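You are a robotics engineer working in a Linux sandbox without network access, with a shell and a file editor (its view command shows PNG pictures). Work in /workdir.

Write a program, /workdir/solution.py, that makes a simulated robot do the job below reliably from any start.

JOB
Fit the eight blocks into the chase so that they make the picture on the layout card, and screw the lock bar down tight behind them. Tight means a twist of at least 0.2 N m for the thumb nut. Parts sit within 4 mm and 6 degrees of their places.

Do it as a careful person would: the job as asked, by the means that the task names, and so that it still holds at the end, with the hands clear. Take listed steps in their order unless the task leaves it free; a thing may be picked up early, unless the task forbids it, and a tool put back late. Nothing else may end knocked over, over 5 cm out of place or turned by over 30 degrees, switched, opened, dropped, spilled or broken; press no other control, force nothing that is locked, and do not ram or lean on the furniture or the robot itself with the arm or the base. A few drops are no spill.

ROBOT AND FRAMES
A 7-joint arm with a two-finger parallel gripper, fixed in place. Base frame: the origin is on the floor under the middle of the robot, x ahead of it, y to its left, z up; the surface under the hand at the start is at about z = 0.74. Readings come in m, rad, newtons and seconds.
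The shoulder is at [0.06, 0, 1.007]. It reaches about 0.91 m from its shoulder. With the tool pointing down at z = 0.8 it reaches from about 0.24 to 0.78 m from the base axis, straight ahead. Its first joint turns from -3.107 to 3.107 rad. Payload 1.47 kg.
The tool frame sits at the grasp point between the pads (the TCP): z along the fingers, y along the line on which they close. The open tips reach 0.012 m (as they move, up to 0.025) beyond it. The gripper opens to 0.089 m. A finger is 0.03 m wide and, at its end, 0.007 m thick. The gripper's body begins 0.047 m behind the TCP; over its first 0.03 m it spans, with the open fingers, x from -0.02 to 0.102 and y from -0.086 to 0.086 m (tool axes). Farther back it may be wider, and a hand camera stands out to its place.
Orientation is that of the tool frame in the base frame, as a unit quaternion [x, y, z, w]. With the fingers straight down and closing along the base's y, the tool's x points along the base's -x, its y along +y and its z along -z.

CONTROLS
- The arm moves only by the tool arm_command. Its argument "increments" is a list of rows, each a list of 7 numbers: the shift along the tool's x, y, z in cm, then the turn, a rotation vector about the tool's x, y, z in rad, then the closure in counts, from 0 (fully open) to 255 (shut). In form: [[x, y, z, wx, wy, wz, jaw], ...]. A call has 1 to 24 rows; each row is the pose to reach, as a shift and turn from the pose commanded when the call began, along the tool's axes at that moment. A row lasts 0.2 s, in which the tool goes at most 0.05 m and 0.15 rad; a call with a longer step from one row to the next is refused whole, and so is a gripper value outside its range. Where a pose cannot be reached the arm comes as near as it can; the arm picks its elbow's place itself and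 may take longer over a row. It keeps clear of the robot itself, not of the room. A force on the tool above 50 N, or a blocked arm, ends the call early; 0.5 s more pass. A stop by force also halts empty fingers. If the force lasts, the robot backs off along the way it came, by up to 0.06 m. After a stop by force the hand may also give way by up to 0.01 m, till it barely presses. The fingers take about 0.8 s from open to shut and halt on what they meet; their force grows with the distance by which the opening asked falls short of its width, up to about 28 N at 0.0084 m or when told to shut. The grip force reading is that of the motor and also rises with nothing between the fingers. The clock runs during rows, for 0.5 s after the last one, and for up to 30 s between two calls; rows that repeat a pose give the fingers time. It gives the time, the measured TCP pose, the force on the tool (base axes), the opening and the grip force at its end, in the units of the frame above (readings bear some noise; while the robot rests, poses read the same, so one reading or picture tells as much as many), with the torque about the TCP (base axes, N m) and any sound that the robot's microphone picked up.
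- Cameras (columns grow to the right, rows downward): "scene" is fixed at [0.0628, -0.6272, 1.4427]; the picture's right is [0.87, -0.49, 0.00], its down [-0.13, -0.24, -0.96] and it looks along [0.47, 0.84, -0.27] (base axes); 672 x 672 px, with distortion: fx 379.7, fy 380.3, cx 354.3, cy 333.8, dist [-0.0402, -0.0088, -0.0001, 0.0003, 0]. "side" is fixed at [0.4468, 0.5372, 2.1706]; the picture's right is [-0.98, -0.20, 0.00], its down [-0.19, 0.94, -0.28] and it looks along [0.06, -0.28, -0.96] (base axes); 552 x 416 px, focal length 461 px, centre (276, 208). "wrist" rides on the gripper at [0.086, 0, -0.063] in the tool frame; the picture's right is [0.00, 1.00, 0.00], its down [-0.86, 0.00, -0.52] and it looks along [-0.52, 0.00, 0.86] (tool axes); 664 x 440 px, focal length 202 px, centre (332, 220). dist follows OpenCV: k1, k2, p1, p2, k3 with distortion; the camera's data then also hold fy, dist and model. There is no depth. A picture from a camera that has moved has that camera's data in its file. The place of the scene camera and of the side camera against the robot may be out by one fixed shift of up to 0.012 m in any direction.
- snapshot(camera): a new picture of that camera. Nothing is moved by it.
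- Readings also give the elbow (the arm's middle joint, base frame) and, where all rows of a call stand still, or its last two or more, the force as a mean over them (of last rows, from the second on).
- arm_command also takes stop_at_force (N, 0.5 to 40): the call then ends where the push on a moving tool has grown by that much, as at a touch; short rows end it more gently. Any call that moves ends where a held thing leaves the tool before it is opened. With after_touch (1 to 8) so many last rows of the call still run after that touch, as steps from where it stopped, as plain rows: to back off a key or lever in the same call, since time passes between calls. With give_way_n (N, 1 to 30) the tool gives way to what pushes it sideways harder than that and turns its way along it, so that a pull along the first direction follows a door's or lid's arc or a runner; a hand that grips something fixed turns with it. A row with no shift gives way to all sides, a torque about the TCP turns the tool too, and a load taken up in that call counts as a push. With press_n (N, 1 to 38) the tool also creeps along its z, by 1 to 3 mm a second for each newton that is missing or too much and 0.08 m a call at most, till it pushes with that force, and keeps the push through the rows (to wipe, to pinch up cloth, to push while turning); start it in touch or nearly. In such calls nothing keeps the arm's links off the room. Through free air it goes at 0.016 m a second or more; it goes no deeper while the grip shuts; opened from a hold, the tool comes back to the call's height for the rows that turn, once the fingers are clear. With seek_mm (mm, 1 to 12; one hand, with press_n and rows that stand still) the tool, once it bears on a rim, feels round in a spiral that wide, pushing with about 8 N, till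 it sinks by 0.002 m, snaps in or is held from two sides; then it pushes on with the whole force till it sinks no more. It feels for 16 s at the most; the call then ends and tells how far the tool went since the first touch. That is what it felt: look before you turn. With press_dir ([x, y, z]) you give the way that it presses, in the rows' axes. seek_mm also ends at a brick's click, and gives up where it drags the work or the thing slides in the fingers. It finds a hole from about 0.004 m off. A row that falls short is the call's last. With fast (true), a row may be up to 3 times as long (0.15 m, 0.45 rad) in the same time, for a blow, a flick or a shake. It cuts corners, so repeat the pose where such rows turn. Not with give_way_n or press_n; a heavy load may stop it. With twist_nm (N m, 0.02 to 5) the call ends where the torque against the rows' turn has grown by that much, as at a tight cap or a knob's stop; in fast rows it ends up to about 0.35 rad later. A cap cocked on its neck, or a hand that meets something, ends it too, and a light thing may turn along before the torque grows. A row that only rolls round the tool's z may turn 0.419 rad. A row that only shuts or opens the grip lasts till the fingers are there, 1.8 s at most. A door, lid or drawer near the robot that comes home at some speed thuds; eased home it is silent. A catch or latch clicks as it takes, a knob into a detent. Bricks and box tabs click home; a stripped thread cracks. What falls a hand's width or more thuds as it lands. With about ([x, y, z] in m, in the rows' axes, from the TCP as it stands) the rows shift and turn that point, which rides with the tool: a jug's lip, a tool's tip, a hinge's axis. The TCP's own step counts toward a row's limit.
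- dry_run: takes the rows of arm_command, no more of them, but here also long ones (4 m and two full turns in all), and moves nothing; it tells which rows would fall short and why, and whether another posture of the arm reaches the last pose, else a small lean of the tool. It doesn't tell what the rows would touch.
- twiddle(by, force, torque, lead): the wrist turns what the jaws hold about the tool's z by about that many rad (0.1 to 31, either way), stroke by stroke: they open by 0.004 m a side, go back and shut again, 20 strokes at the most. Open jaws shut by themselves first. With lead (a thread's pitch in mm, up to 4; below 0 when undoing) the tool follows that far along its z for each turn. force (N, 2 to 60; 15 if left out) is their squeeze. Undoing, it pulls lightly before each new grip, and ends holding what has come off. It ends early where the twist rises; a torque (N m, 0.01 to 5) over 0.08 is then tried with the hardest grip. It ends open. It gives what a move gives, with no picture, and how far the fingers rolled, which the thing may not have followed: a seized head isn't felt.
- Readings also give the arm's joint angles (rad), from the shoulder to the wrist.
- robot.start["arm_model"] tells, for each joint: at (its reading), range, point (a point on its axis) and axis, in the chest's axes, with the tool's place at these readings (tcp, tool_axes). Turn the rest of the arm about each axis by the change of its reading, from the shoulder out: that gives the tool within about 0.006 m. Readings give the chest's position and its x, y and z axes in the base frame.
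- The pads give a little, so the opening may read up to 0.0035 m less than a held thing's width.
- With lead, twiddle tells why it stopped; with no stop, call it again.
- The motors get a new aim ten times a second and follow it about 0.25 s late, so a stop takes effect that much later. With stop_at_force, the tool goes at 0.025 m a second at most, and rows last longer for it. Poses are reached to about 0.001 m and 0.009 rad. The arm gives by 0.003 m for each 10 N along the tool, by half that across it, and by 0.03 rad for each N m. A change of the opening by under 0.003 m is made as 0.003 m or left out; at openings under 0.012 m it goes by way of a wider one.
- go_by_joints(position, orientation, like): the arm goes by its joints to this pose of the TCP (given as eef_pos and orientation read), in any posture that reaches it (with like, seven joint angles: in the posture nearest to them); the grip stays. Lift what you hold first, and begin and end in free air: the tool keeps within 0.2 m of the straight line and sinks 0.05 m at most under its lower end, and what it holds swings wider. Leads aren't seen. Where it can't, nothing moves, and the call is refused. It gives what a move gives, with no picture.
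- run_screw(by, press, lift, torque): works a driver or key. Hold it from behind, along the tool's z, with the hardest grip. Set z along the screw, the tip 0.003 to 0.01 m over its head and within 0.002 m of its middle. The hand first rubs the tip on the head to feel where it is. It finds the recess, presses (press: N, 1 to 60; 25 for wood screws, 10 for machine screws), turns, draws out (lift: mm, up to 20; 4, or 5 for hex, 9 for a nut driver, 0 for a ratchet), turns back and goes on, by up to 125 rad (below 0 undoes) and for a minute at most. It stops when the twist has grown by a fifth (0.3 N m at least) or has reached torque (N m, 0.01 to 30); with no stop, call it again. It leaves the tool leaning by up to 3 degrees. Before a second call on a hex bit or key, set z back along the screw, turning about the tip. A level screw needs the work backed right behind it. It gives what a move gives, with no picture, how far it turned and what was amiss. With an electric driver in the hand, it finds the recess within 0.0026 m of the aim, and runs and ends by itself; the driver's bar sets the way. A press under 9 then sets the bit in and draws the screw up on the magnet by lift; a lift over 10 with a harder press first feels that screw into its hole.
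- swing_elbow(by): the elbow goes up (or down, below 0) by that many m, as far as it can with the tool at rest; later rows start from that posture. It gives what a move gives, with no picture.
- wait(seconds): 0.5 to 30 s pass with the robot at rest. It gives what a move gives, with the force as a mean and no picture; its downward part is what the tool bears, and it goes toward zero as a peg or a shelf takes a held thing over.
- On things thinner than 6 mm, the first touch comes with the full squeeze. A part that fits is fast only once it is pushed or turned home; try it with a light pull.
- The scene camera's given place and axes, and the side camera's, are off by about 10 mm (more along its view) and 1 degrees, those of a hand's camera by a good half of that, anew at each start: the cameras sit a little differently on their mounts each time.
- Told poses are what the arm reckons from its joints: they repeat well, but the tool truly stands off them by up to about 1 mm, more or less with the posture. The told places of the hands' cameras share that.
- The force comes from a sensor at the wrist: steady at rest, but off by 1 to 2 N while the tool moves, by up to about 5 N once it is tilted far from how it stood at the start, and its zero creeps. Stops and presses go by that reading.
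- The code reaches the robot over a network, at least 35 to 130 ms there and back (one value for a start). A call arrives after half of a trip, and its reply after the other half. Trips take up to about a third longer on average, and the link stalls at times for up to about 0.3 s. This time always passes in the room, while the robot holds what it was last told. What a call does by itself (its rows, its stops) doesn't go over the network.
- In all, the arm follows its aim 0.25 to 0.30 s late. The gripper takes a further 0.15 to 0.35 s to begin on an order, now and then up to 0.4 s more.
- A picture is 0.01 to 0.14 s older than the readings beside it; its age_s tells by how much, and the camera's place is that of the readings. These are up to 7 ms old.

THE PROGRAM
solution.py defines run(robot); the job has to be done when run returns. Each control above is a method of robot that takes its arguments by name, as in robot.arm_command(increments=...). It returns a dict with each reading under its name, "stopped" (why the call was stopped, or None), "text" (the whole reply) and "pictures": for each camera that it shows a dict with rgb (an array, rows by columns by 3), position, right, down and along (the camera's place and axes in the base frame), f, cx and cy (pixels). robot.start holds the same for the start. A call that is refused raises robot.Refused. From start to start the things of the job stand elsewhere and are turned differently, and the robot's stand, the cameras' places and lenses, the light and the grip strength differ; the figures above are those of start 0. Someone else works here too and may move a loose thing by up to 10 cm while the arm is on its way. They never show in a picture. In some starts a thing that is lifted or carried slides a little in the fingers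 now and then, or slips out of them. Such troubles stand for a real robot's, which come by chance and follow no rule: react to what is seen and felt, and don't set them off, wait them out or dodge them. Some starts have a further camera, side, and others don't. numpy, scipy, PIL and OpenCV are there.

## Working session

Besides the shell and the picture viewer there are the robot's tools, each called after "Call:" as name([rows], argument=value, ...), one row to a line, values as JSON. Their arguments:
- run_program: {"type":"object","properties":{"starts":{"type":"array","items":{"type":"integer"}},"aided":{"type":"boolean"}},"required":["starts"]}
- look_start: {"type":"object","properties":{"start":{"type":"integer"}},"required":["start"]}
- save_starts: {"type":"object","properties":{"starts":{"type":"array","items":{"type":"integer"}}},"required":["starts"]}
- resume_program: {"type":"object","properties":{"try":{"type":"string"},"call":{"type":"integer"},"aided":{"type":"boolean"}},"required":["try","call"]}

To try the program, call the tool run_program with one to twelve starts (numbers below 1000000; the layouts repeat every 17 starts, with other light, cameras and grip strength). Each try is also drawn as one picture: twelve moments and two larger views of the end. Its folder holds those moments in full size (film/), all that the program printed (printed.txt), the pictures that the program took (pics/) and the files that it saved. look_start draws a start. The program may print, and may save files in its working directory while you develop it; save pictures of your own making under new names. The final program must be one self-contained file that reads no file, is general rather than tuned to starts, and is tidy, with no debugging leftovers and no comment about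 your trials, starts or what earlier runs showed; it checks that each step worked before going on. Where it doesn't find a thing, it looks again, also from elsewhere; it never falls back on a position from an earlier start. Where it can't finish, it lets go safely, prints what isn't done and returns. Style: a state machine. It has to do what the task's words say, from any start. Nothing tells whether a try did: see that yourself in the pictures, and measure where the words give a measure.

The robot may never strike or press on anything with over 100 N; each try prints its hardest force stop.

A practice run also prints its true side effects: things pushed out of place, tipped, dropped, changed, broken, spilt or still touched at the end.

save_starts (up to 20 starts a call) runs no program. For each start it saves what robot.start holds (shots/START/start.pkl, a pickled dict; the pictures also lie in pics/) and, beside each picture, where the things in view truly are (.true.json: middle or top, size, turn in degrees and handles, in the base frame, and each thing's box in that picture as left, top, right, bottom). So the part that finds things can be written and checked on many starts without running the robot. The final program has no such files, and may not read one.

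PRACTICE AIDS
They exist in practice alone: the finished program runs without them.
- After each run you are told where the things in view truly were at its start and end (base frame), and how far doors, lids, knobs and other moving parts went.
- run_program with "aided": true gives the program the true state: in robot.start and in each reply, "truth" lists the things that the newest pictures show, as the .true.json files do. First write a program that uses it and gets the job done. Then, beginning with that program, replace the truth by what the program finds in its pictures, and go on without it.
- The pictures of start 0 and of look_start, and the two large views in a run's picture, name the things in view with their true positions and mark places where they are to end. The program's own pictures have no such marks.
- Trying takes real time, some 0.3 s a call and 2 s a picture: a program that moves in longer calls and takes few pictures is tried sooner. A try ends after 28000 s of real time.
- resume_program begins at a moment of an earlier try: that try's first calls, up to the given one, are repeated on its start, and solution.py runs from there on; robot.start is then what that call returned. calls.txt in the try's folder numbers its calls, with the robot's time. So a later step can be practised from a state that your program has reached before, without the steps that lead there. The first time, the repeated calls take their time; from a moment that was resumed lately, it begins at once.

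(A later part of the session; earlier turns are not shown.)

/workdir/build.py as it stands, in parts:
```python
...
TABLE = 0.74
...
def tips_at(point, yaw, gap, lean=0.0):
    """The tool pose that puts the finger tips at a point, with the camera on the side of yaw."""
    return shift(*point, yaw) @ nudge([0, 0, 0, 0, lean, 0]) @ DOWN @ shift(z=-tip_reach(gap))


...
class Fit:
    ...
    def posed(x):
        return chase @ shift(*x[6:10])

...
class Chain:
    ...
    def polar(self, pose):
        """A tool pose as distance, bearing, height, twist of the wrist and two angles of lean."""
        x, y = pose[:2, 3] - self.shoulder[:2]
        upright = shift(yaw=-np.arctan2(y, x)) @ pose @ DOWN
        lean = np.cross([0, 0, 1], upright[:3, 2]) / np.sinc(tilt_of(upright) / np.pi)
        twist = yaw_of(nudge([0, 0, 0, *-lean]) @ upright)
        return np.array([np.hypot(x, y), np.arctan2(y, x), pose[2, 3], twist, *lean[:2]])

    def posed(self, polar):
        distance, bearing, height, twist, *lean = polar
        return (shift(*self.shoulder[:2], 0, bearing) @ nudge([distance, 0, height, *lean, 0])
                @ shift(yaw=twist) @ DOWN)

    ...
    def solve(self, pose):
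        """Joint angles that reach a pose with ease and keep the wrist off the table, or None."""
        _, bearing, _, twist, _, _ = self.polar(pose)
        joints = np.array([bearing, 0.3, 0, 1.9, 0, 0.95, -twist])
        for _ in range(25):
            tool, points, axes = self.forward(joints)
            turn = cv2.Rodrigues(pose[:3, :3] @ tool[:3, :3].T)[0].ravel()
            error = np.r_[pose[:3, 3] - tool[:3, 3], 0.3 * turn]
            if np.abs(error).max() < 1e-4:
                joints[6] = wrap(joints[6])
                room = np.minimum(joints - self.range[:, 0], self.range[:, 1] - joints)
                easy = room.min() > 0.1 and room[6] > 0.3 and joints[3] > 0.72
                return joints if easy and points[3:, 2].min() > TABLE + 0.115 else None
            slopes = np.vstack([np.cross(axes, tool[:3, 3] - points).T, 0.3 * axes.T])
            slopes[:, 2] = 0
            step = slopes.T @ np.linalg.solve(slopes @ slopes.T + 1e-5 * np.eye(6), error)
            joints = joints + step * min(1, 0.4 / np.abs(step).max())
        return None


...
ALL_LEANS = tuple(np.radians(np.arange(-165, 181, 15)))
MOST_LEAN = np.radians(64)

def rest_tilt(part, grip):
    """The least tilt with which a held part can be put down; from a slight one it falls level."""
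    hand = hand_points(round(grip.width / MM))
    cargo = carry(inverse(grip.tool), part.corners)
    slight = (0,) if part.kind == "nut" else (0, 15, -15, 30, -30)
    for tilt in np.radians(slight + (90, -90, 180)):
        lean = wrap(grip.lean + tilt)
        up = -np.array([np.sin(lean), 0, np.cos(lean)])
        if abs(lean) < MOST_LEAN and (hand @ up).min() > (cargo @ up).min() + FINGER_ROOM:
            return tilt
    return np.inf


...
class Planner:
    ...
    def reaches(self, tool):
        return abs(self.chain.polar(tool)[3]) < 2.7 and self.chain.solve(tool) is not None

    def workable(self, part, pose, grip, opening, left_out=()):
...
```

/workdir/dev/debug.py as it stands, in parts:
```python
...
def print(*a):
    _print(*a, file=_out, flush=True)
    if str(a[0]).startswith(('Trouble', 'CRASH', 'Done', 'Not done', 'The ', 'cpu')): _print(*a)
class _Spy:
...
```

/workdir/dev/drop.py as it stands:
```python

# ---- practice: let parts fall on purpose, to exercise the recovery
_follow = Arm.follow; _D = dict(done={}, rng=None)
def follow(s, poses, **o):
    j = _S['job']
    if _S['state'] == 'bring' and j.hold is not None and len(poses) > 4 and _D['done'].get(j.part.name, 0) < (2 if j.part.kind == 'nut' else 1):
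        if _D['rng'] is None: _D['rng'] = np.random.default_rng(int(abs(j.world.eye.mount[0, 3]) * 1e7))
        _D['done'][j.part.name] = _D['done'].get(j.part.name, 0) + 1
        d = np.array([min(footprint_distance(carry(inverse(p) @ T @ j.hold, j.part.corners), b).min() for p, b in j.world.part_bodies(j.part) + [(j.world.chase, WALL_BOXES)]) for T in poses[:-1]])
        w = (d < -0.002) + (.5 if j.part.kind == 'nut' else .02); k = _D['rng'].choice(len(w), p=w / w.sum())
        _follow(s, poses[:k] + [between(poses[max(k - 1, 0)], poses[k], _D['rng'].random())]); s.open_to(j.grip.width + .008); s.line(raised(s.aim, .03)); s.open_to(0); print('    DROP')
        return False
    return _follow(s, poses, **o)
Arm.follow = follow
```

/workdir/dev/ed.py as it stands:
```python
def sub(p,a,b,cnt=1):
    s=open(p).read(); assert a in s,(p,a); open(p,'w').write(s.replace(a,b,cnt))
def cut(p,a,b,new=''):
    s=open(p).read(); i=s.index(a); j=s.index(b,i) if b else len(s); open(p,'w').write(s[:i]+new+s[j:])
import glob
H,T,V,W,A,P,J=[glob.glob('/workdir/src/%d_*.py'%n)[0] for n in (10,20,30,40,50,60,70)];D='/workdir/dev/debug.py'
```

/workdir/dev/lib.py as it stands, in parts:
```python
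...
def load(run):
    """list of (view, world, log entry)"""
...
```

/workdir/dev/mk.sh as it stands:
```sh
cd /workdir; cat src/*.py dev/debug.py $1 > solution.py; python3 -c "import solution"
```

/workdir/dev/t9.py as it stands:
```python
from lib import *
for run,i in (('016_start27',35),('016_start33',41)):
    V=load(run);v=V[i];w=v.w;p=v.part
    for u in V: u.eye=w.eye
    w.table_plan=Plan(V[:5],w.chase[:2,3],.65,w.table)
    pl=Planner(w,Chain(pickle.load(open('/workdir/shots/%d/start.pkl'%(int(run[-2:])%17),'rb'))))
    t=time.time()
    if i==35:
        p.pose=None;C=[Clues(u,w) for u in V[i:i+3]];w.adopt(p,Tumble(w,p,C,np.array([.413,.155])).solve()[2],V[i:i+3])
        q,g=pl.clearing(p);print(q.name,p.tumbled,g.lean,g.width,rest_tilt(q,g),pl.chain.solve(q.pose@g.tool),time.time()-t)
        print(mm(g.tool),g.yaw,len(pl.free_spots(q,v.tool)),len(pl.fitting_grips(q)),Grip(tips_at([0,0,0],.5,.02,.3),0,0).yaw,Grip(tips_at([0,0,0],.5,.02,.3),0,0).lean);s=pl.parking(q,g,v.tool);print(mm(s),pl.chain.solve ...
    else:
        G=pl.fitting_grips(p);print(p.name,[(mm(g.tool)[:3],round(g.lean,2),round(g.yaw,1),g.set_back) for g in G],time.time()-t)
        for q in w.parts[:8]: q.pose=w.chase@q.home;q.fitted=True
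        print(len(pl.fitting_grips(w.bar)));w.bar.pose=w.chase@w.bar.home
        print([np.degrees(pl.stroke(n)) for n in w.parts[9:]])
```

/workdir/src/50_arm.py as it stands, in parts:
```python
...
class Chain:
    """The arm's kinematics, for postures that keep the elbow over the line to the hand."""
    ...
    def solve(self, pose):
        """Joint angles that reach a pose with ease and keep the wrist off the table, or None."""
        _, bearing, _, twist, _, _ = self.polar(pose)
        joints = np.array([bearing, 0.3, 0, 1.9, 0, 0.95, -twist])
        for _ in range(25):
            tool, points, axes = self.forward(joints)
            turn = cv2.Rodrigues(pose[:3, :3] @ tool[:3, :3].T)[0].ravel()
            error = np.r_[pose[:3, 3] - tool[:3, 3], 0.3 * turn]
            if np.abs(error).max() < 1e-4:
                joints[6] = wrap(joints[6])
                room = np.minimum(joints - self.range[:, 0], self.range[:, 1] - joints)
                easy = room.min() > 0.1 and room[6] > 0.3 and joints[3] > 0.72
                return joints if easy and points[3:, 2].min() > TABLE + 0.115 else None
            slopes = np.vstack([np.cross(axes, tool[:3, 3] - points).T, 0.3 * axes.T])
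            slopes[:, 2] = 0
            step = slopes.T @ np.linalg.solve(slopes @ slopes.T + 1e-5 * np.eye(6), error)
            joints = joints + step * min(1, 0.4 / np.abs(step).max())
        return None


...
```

```bash
cd /workdir/dev && cat > t6.py <<'E'
from lib import *
import lib
c=Chain(pickle.load(open('/workdir/shots/10/start.pkl','rb')));print(c.shoulder)
src=open('/workdir/src/50_arm.py').read().replace("return joints if easy and points[3:, 2].min() > TABLE + 0.115 else None","return np.r_[joints,(points[3:, 2].min()-TABLE)*10]")
exec(src);c=Chain(pickle.load(open('/workdir/shots/10/start.pkl','rb')))
np.set_printoptions(precision=1)
for lean in (-1.05,.52):
  for d in (.35,.5,.62):
    for tw in (-2.4,-1.6,-.8,0):
        T=tips_at([c.shoulder[0]+d,c.shoulder[1],.755],tw,.05,lean);print(lean,d,tw,c.solve(T))
E
python3 t6.py
```

```text
[0.06  0.    1.007]
-1.05 0.35 -2.4 [ 0.3  0.8  0.   1.8 -0.4  1.6  2.9  1. ]
-1.05 0.35 -1.6 [ 0.5  0.5  0.   2.3 -0.9  1.3  2.8  1. ]
-1.05 0.35 -0.8 [ 0.6  0.2  0.   2.8 -1.7  1.   3.   1. ]
-1.05 0.35 0 [ 0.   1.   0.   2.9  0.  -1.9  0.   0.8]
-1.05 0.5 -2.4 [ 0.3  1.4  0.   0.6 -0.5  2.1  2.6  1. ]
-1.05 0.5 -1.6 [ 0.4  0.8  0.   1.7 -0.9  1.4  2.6  1. ]
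-1.05 0.5 -0.8 [ 0.3  0.5  0.   2.3 -1.8  0.9  2.8  1. ]
-1.05 0.5 0 [ 0.   0.8  0.   2.6  0.  -1.3  0.   0.8]
-1.05 0.62 -2.4 None
-1.05 0.62 -1.6 [ 0.4  1.1  0.   1.1 -0.9  1.5  2.3  1. ]
-1.05 0.62 -0.8 [ 0.3  0.7  0.   1.9 -1.7  0.9  2.5  1. ]
-1.05 0.62 0 [-0.   0.8  0.   2.2  0.  -1.  -0.   0.8]
0.52 0.35 -2.4 [-0.1 -0.   0.   2.8  1.5  0.4  0.9  1.6]
0.52 0.35 -1.6 [-0.3  0.1  0.   2.6  0.8  0.8  0.7  1.6]
0.52 0.35 -0.8 [-0.2  0.3  0.   2.3  0.3  1.   0.4  1.6]
0.52 0.35 0 [-0.   0.4  0.   2.1  0.   1.1  0.   1.6]
0.52 0.5 -2.4 [-0.1  0.3  0.   2.3  1.3  0.4  1.2  1.6]
0.52 0.5 -1.6 [-0.2  0.5  0.   2.   0.7  0.9  0.9  1.6]
0.52 0.5 -0.8 [-0.1  0.7  0.   1.6  0.3  1.3  0.5  1.6]
0.52 0.5 0 [-0.   0.8  0.   1.4  0.   1.4  0.   1.6]
0.52 0.62 -2.4 [-0.1  0.6  0.   1.9  1.   0.4  1.5  1.6]
0.52 0.62 -1.6 [-0.2  0.8  0.   1.5  0.6  1.   1.1  1.6]
0.52 0.62 -0.8 None
0.52 0.62 0 None
```

```bash
cd /workdir/dev && python3 - <<'E'
from ed import *
sub(P,"MOST_LEAN = np.radians(64)","MOST_LEAN = np.radians(54)")
sub(P,'''    slight = (0,) if part.kind == "nut" else (0, 15, -15, 30, -30)
    for tilt in np.radians(slight + (90, -90, 180)):''','''    slight = (0, 15, -15) if part.kind == "nut" else (0, 15, -15, 30, -30)
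    for tilt in np.radians(slight + (90, -90, 105, -105, 180)):''')
sub(A,"joints[3] > 0.72\n","joints[3] > 0.72 and joints[5] > 0.15\n")
E
python3 t9.py; cat > t6.py <<'E'
from lib import *
c=Chain(pickle.load(open('/workdir/shots/10/start.pkl','rb')))
print(c.solve(c.posed([.42,0,1.09,0,0,-.45])))
for d in (.3,.4,.6,.7,.8): print(d,c.solve(c.posed([d,0,.8,0,0,-.45])))
print([round(Chain(pickle.load(open('/workdir/shots/%d/start.pkl'%s,'rb'))).shoulder[2],3) for s in range(17)])
E
python3 t6.py
```

```text
long block True 0.7853981633974483 0.07760000000000002 -0.2617993877991494 [ 0.765  0.235  0.     2.513 -1.276  0.765  2.558] 2.8479185104370117
[  -0.   -11.5   24.  -100.8  100.8   41.8] -1.5707963267948968 142 209 0.5 0.3
[423.5 212.3 744.3  -9.  -15.7 119.5] [0.528 0.555 0.    1.865 0.    1.245 0.   ] 5.412214994430542
large square block [(array([-0. , 13.7, 37. ]), np.float64(-0.15), np.float64(1.6), 0.0), (array([-0. , 15.7, 37. ]), np.float64(-0.15), np.float64(1.6), 0.0), (array([-0. , -4.3, 37. ]), np.float64(-0.15), np.float64(1.6), 0.0175), (array([-0. , -2.3, 37. ]), np.float64(-0.15), np.float64(1.6), 0.0175), (array([-0. , -0.3, 37. ]), np.float64(-0.15), np.float64(1.6), 0.0175), (array([-0. ,  1.7, 37. ]), np.float64(-0.15), np.float64(1.6), 0.0175), (array([-0. ,  3.7, 37. ]), np.float64(-0.15), np.float64(1.6), 0.0175), (array([-0. ,  5.7, 37. ]), np.float64(-0.15), np.float64(1.6), 0.0175), (array([-0. ,  7.7, 37. ]), np.float64(-0.15), np.float64(1.6), 0.0175), (array([-0. ,  9.7, 37. ]), np.float64(-0.15), np.float64(1.6), 0.0175), (array([-0. , 11.7, 37. ]), np.float64(-0.15), np.float64(1.6), 0.0175), (array([-0. , 13.7, 37. ]), np.float64(-0.15), np.float64(1.6), 0.0175), (array([-0. , 15.7, 37. ]), np.float64(-0.15), np.float64(1.6), 0.0175)]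 0.6652061939239502
42
[array([-45.,  35.]), array([-45.,  35.])]
[-0.    -0.544  0.     2.353 -0.     0.883  0.   ]
0.3 None
0.4 None
0.6 None
0.7 [-0.     0.735  0.     1.663 -0.     0.294  0.   ]
0.8 [-0.     1.123  0.     0.951 -0.     0.618  0.   ]
[np.float64(1.007), np.float64(1.007), np.float64(1.007), np.float64(1.007), np.float64(1.007), np.float64(1.007), np.float64(1.007), np.float64(1.007), np.float64(1.007), np.float64(1.007), np.float64(1.007), np.float64(1.007), np.float64(1.007), np.float64(1.007), np.float64(1.007), np.float64(1.007), np.float64(1.007)]
```

```bash
cd /workdir/dev && python3 - <<'E'
from ed import *
sub(A,"joints[3] > 0.72 and joints[5] > 0.15\n","joints[3] > 0.72\n")
sub(P,'''        return abs(self.chain.polar(tool)[3]) < 2.7 and self.chain.solve(tool) is not None
''','''        """Whether the arm gets to a pose without winding up or flipping its wrist."""
        joints = self.chain.solve(tool) if abs(self.chain.polar(tool)[3]) < 2.7 else None
        return joints is not None and joints[5] > 0.15
''')
sub(D,"('Trouble', 'CRASH', 'Done', 'Not done', 'The ', 'cpu')","('CRASH', 'Done', 'Not done', 'cpu')")
E
sh mk.sh dev/drop.py
```

```text
(no output)
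```

Call:
run_program(starts=[33,27], aided=true)

```text
start 33: the program ran to its end; ended at 1948 s after 1431 calls; force stops 0; side effects: none; picture: runs/017_start33/film.png
truly, at the start (base frame, m): hook block middle [0.526, 0.082, 0.752], turned 120.0 degrees; large square block middle [0.12, 0.481, 0.752], turned 56.0 degrees; zigzag block middle [0.525, 0.245, 0.752], turned 86.0 degrees; branch block middle [0.187, 0.369, 0.752], turned -2.0 degrees; long block middle [0.138, 0.591, 0.752], turned -101.0 degrees; corner block middle [0.278, 0.449, 0.752], turned -58.0 degrees; short block middle [0.439, 0.196, 0.752], turned -115.0 degrees; small square block middle [0.466, 0.139, 0.752], turned 68.0 degrees; lock bar middle [0.778, 0.115, 0.757], turned 159.0 degrees; thumb nut middle [0.005, 0.715, 0.751], turned -119.0 degrees; thumb nut middle [0.23, 0.645, 0.751], turned -119.0 degrees; layout card middle [0.508, 0.509, 0.873], turned -38.0 degrees
truly, at the end (base frame, m): hook block middle [0.384, 0.402, 0.762], turned -38.0 degrees; large square block middle [0.425, 0.347, 0.762], turned -38.0 degrees; zigzag block middle [0.359, 0.367, 0.762], turned -38.0 degrees; branch block middle [0.383, 0.314, 0.762], turned -38.0 degrees; long block middle [0.333, 0.337, 0.762], turned -38.0 degrees; corner block middle [0.378, 0.286, 0.762], turned -38.0 degrees; short block middle [0.308, 0.325, 0.762], turned -38.0 degrees; small square block middle [0.339, 0.3, 0.762], turned -38.0 degrees; lock bar middle [0.778, 0.115, 0.757], turned 159.0 degrees; thumb nut middle [0.005, 0.715, 0.751], turned -119.0 degrees; thumb nut middle [0.23, 0.645, 0.751], turned -119.0 degrees; layout card middle [0.508, 0.509, 0.873], turned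 -38.0 degrees
Not done: the hook block is not in its place; the lock bar is not in its place; the left thumb nut is not in its place; the right thumb nut is not in its place
cpu 241 views 206

start 27: the program ran to its end; ended at 1841 s after 1394 calls; force stops 0; side effects: none; picture: runs/017_start27/film.png
truly, at the start (base frame, m): hook block middle [0.389, -0.254, 0.752], turned 126.0 degrees; large square block middle [0.25, 0.27, 0.752], turned 17.0 degrees; zigzag block middle [0.547, -0.13, 0.752], turned 34.0 degrees; branch block middle [0.302, 0.187, 0.752], turned -105.0 degrees; long block middle [0.498, 0.301, 0.752], turned -157.0 degrees; corner block middle [0.48, 0.207, 0.752], turned 77.0 degrees; short block middle [0.311, -0.119, 0.752], turned 173.0 degrees; small square block middle [0.483, -0.201, 0.752], turned 62.0 degrees; lock bar middle [0.552, -0.337, 0.757], turned 15.0 degrees; thumb nut middle [0.622, 0.329, 0.751], turned 87.0 degrees; thumb nut middle [0.436, 0.435, 0.751], turned 94.0 degrees
truly, at the end (base frame, m): hook block middle [0.464, -0.249, 0.752], turned -121.0 degrees; large square block middle [0.474, -0.002, 0.762], turned -76.0 degrees; zigzag block middle [0.438, 0.057, 0.762], turned -76.0 degrees; branch block middle [0.421, -0.001, 0.762], turned -77.0 degrees; long block middle [0.395, 0.047, 0.762], turned -76.0 degrees; corner block middle [0.398, -0.02, 0.762], turned -77.0 degrees; short block middle [0.367, 0.054, 0.762], turned -76.0 degrees; small square block middle [0.376, 0.016, 0.762], turned -76.0 degrees; lock bar middle [0.552, -0.337, 0.757], turned 15.0 degrees; thumb nut middle [0.622, 0.329, 0.751], turned 87.0 degrees; thumb nut middle [0.436, 0.435, 0.751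], turned 94.0 degrees
Not done: the hook block is not in its place; the lock bar is not in its place; the left thumb nut is not in its place; the right thumb nut is not in its place
cpu 107 views 255
```

```bash
cd /workdir && cat > dev/brief.sh <<'E'
# brief.sh RUN : troubles, finds and rescue grasps
grep -v "^    #\|approach\|hold True\|\] bring\|\] recover\|inspect\|offset\|seat_b\|DROP\|set_aside\|slipped" runs/$1/dbg.txt | grep -v "aside0" | sed 's/ block//g; s/ q \[.*//; s/  */ /g' | cut -c1-${2:-170}
E
sh dev/brief.sh 017_start33 | head -90
```

```text
[0s #0 v0] locate 
[24s #20 v4] calibrate 
 mount [-0.5 2.1 -0.4 -0. -0.1 0.1] table 0.7406 card [ 4.2 185.3 -10. 0. -0. -0.5] missing []
[78s #61 v13] hunt short 
 tumble short share 0.66 tilt 56 [374.7 288. 767.4] true [376. 288. 766.] 60 chase [31.4 17.7 10.7]
[113s #88 v18] grasp short w52 back0 aside1 tumbled1 [ -0. -11.8 34.2] yaw 90 lean -15 tilt 41
[134s #99 v19] review short 
[199s #156 v27] hunt small square 
 tumble small square share 0.69 tilt 90 [429.1 202.5 753.6] true [430. 202. 753.] 90 chase [121. -6.8 2.9]
[230s #177 v32] grasp small square w26 back0 aside1 tumbled1 [ 0. 17.7 30.2] yaw 90 lean 45 tilt 45
[253s #190 v33] review small square 
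[344s #263 v43] hunt corner 
 tumble corner share 0.76 tilt 14 [296.3 444.4 757.3] true [296. 445. 757.] 13 chase [-119.4 100.2 -4. ]
[376s #283 v48] grasp corner w52 back0 aside1 tumbled1 [ 0. -11. 35.] yaw 90 lean -0 tilt 14
[396s #296 v49] review corner 
[484s #364 v59] hunt long 
 tumble long share 0.71 tilt 9 [337.9 366.5 768.2] true [338. 366. 768.] 9 chase [-42.7 64.6 6.7]
[525s #396 v64] grasp long w26 back0 aside1 tumbled1 [ 0.1 0. 37.5] yaw 180 lean -0 tilt 9
[544s #407 v65] review long 
[640s #489 v75] hunt branch 
 tumble branch share 0.75 tilt 15 [246.1 375.3 761.3] true [246. 375. 761.] 15 chase [-116. 15. 0.1]
[677s #515 v80] grasp branch w78 back0 aside1 tumbled1 [ 0. 11.1 28.8] yaw 90 lean -0 tilt 15
[701s #531 v81] review branch 
[722s #548 v83] push_home long 
[824s #631 v92] hunt zigzag 
 tumble zigzag share 0.51 tilt 53 [374.5 372. 777.8] true [374. 373. 777.] 53 chase [-8.9 86. 20.5]
[866s #662 v97] grasp zigzag w26 back0 aside1 tumbled1 [-29.9 -12.9 37.5] yaw -0 lean -0 tilt 53
[890s #678 v98] review zigzag 
[984s #754 v108] hunt large square 
 tumble large square share 0.73 tilt 27 [416.9 387.8 772.3] true [417. 388. 772.] 29 chase [ 8. 125. 11.9]
[1021s #777 v113] grasp large square w52 back0 aside1 tumbled1 [ -0. -12.1 32. ] yaw 90 lean -30 tilt 3
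[1041s #788 v114] review large square 
[1069s #814 v118] hunt large square 
 tumble large square share 0.81 tilt 0 [518.7 280.2 751.8] true [519. 280. 752.] 0 chase [154.4 108.3 -9.8]
[1101s #842 v122] review large square 
[1235s #954 v137] hunt hook 
 tumble hook share 0.76 tilt 17 [489.3 309.6 758.8] true [490. 309. 758.] 16 chase [109.8 113.2 -2.3]
[1277s #984 v142] grasp hook w26 back0 aside1 tumbled1 [ 4. 13. 37.5] yaw 180 lean -0 tilt 18
[1296s #995 v143] review hook 
[1336s #1025 v148] hunt hook 
 tumble hook share 0.74 tilt 18 [494. 302. 759.] true [494. 302. 758.] 17 chase [118.2 109.3 -2.1]
[1381s #1053 v153] grasp hook w26 back0 aside1 tumbled1 [10. 13. 37.5] yaw 180 lean -0 tilt 18
[1403s #1068 v154] review hook 
Trouble: the fingers cannot get at the hook
[1536s #1166 v166] hunt hook 
 tumble hook share 0.70 tilt 1 [384. 402. 762.3] true [384. 402. 762.] 0 chase [-26.8 120.5 0.8]
[1560s #1188 v170] review hook 
Trouble: the fingers cannot get at the hook
[1605s #1208 v172] hunt hook 
 tumble hook share 0.69 tilt 0 [384.2 402. 761.9] true [384. 402. 762.] 0 chase [-26.6 121. 0.3]
[1632s #1235 v176] review hook 
Trouble: the fingers cannot get at the hook
[1665s #1244 v178] hunt hook 
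 tumble hook share 0.69 tilt 0 [384.1 402.2 762.3] true [384. 402. 762.] 0 chase [-26.8 121. 0.7]
[1687s #1263 v182] review hook 
Trouble: the fingers cannot get at the hook
[1724s #1277 v184] hunt hook 
 tumble hook share 0.68 tilt 1 [384.3 402. 762.6] true [384. 402. 762.] 0 chase [-26.4 120.9 1. ]
[1751s #1304 v188] review hook 
Trouble: the fingers cannot get at the hook
[1789s #1320 v190] hunt hook 
 tumble hook share 0.69 tilt 0 [384.1 402.1 762.1] true [384. 402. 762.] 0 chase [-26.8 121. 0.6]
[1813s #1342 v194] review hook 
Trouble: the fingers cannot get at the hook
[1848s #1356 v196] hunt hook 
 tumble hook share 0.70 tilt 1 [384. 402.1 762.6] true [384. 402. 762.] 0 chase [-26.8 120.8 1. ]
[1872s #1378 v200] review hook 
Trouble: the fingers cannot get at the hook
[1911s #1397 v202] hunt hook 
 tumble hook share 0.69 tilt 1 [384.1 402.1 762.2] true [384. 402. 762.] 0 chase [-26.7 120.8 0.6]
[1942s #1429 v206] finish hook 
Not done: the hook is not in its place; the lock bar is not in its place; the left thumb nut is not in its place; the right thumb nut is not in its place
cpu 241 views 206
CHASE 0.33044 0.29044 0.75063 -0.66575
```

```bash
cd /workdir && sh dev/brief.sh 017_start27 | grep -v "review\|hunt" | head -64
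```

```text
[0s #0 v0] locate 
[20s #14 v5] calibrate 
 mount [-0.7 -2.8 4.3 0.5 0.2 0.4] table 0.7402 card [ 8. 289.8 -10. -0. -0. -12.5] missing []
 tumble short share 0.75 tilt 87 [393.7 10.6 763.5] true [396. 10. 763.] 90 chase [ 4.7 18.9 12.8]
[104s #73 v18] grasp short w52 back0 aside1 tumbled1 [ -0. -19.5 23.7] yaw 90 lean -60 tilt 28
Trouble: the small square has been moved
 tumble small square share 0.71 tilt 1 [ 539.9 -244.5 751.4] true [ 540. -245. 752.] 0 chase [291. 111.2 -9.8]
 tumble small square share 0.73 tilt 89 [408.9 -1.7 763.3] true [409. -1. 763.] 90 chase [35.1 40.7 12.8]
[262s #179 v39] grasp small square w26 back0 aside1 tumbled1 [17.7 -0. 33.4] yaw 180 lean -45 tilt 44
 tumble corner share 0.64 tilt 92 [423.6 -16. 776.3] true [425. -17. 776.] 90 chase [30.9 48.8 26.4]
[398s #274 v54] grasp corner w26 back0 aside1 tumbled1 [-34.6 -12.9 33.4] yaw -0 lean -45 tilt 47
 tumble long share 1.01 tilt 176 [448.3 203. 752.6] true chase [-165. 127.5 13.4]
[521s #364 v69] grasp long w78 back0 aside1 tumbled1 [-0. -8.2 -1.6] yaw 90 lean -150 tilt 26
 tumble long share 0.72 tilt 88 [444.9 211.8 753.5] true [446. 212. 753.] 90 chase [-178.6 115.8 2.9]
[578s #394 v75] grasp long w78 back0 aside1 tumbled1 [ 0. 12.1 20.7] yaw -90 lean -60 tilt 28
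 tumble branch share 0.75 tilt 8 [324.6 150.9 755.2] true [325. 152. 755.] 8 chase [-142.5 -4.7 -5.9]
[712s #488 v90] grasp branch w52 back0 aside1 tumbled1 [ 0.1 0. 35. ] yaw 180 lean -0 tilt 8
 tumble branch share 0.70 tilt 90 [446. 39.9 776.1] true [447. 40. 776.] 90 chase [-9.3 76. 25.9]
[800s #550 v100] grasp branch w26 back0 aside1 tumbled1 [ -0. -34.5 33.3] yaw 90 lean -45 tilt 45
 tumble zigzag share 0.65 tilt 1 [465.9 38.4 762.3] true [466. 39. 762.] 0 chase [ -1.2 105.9 1.2]
 tumble large square share 0.79 tilt 11 [407.6 149.7 758. ] true [408. 151. 758.] 10 chase [-121.2 75.3 -3. ]
[1026s #720 v128] grasp large square w52 back0 aside1 tumbled1 [ 0. -0.9 35. ] yaw 90 lean -0 tilt 11
[1107s #780 v136] grasp hook w26 back0 aside1 tumbled0 [ 4. 13. 37.5] yaw 180 lean -0 tilt 0
[1137s #811 v140] grasp hook w26 back0 aside1 tumbled0 [ 4. 13. 37.5] yaw 180 lean -0 tilt 0
[1160s #832 v144] grasp hook w26 back0 aside1 tumbled0 [ 4. 13. 37.5] yaw 180 lean -0 tilt 0
[1188s #860 v148] grasp hook w26 back0 aside1 tumbled0 [ 4. 13. 37.5] yaw 180 lean -0 tilt 0
[1209s #876 v152] grasp hook w26 back0 aside1 tumbled0 [ 4. 13. 37.5] yaw 180 lean -0 tilt 0
[1229s #892 v156] grasp hook w26 back0 aside1 tumbled0 [ 4. 13. 37.5] yaw 180 lean -0 tilt 0
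[1249s #908 v160] grasp hook w26 back0 aside1 tumbled0 [12. 13. 37.5] yaw 180 lean -0 tilt 0
[1270s #924 v164] grasp hook w26 back0 aside1 tumbled0 [ 4. 13. 37.5] yaw 180 lean -0 tilt 0
[1291s #942 v168] grasp hook w26 back0 aside1 tumbled0 [ 6. 13. 37.5] yaw 180 lean -0 tilt 0
[1316s #965 v172] grasp hook w26 back0 aside1 tumbled0 [20. 13. 37.5] yaw 180 lean -0 tilt 0
[1337s #981 v176] grasp hook w26 back0 aside1 tumbled0 [12. 13. 37.5] yaw 180 lean -0 tilt 0
[1365s #1008 v180] grasp hook w26 back0 aside1 tumbled0 [ 8. 13. 37.5] yaw 180 lean -0 tilt 0
[1388s #1029 v184] grasp hook w26 back0 aside1 tumbled0 [ 4. 13. 37.5] yaw 180 lean -0 tilt 0
[1411s #1045 v188] grasp hook w78 back0 aside1 tumbled0 [ 0. 9.1 28.8] yaw 90 lean -0 tilt 0
[1438s #1062 v192] grasp hook w26 back0 aside1 tumbled0 [ 4. 13. 37.5] yaw -0 lean -0 tilt 0
[1462s #1078 v196] grasp hook w26 back0 aside1 tumbled0 [ 8. 13. 37.5] yaw -0 lean -0 tilt 0
[1483s #1096 v200] grasp hook w26 back0 aside1 tumbled0 [16. 13. 37.5] yaw -0 lean -0 tilt 0
[1507s #1117 v204] grasp hook w26 back0 aside1 tumbled0 [26. 13. 37.5] yaw -0 lean -0 tilt 0
[1533s #1142 v208] grasp hook w26 back0 aside1 tumbled0 [10. 13. 37.5] yaw -0 lean -0 tilt 0
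[1564s #1173 v212] grasp hook w26 back0 aside1 tumbled0 [ 8. 13. 37.5] yaw -0 lean -0 tilt 0
[1594s #1204 v216] grasp hook w26 back0 aside1 tumbled0 [10. 13. 37.5] yaw -0 lean -0 tilt 0
[1628s #1235 v220] grasp hook w78 back0 aside1 tumbled0 [ 0. 9.1 28.8] yaw 90 lean -0 tilt 0
[1653s #1253 v224] grasp hook w78 back0 aside1 tumbled0 [ 0. 7.1 28.8] yaw 90 lean -0 tilt 0
[1680s #1274 v228] grasp hook w26 back0 aside1 tumbled0 [12. 13. 37.5] yaw 180 lean -0 tilt 0
[1704s #1290 v232] grasp hook w52 back0 aside1 tumbled0 [-24. 0. 35.] yaw 180 lean -0 tilt 0
[1726s #1308 v236] grasp hook w52 back0 aside1 tumbled0 [-28. 0. 35.] yaw 180 lean -0 tilt 0
[1747s #1324 v240] grasp hook w26 back0 aside1 tumbled0 [22. 13. 37.5] yaw 180 lean -0 tilt 0
[1767s #1340 v244] grasp hook w26 back0 aside1 tumbled0 [ 8. 13. 37.5] yaw 180 lean -0 tilt 0
[1791s #1361 v248] grasp hook w26 back0 aside1 tumbled0 [ 6. 13. 37.5] yaw 180 lean -0 tilt 0
[1816s #1379 v252] grasp hook w78 back0 aside1 tumbled0 [ 0. 13.1 28.8] yaw 90 lean -0 tilt 0
[1836s #1392 v255] finish hook 
Not done: the hook is not in its place; the lock bar is not in its place; the left thumb nut is not in its place; the right thumb nut is not in its place
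cpu 107 views 255
CHASE 0.36343 0.01214 0.7502 -1.33371
```

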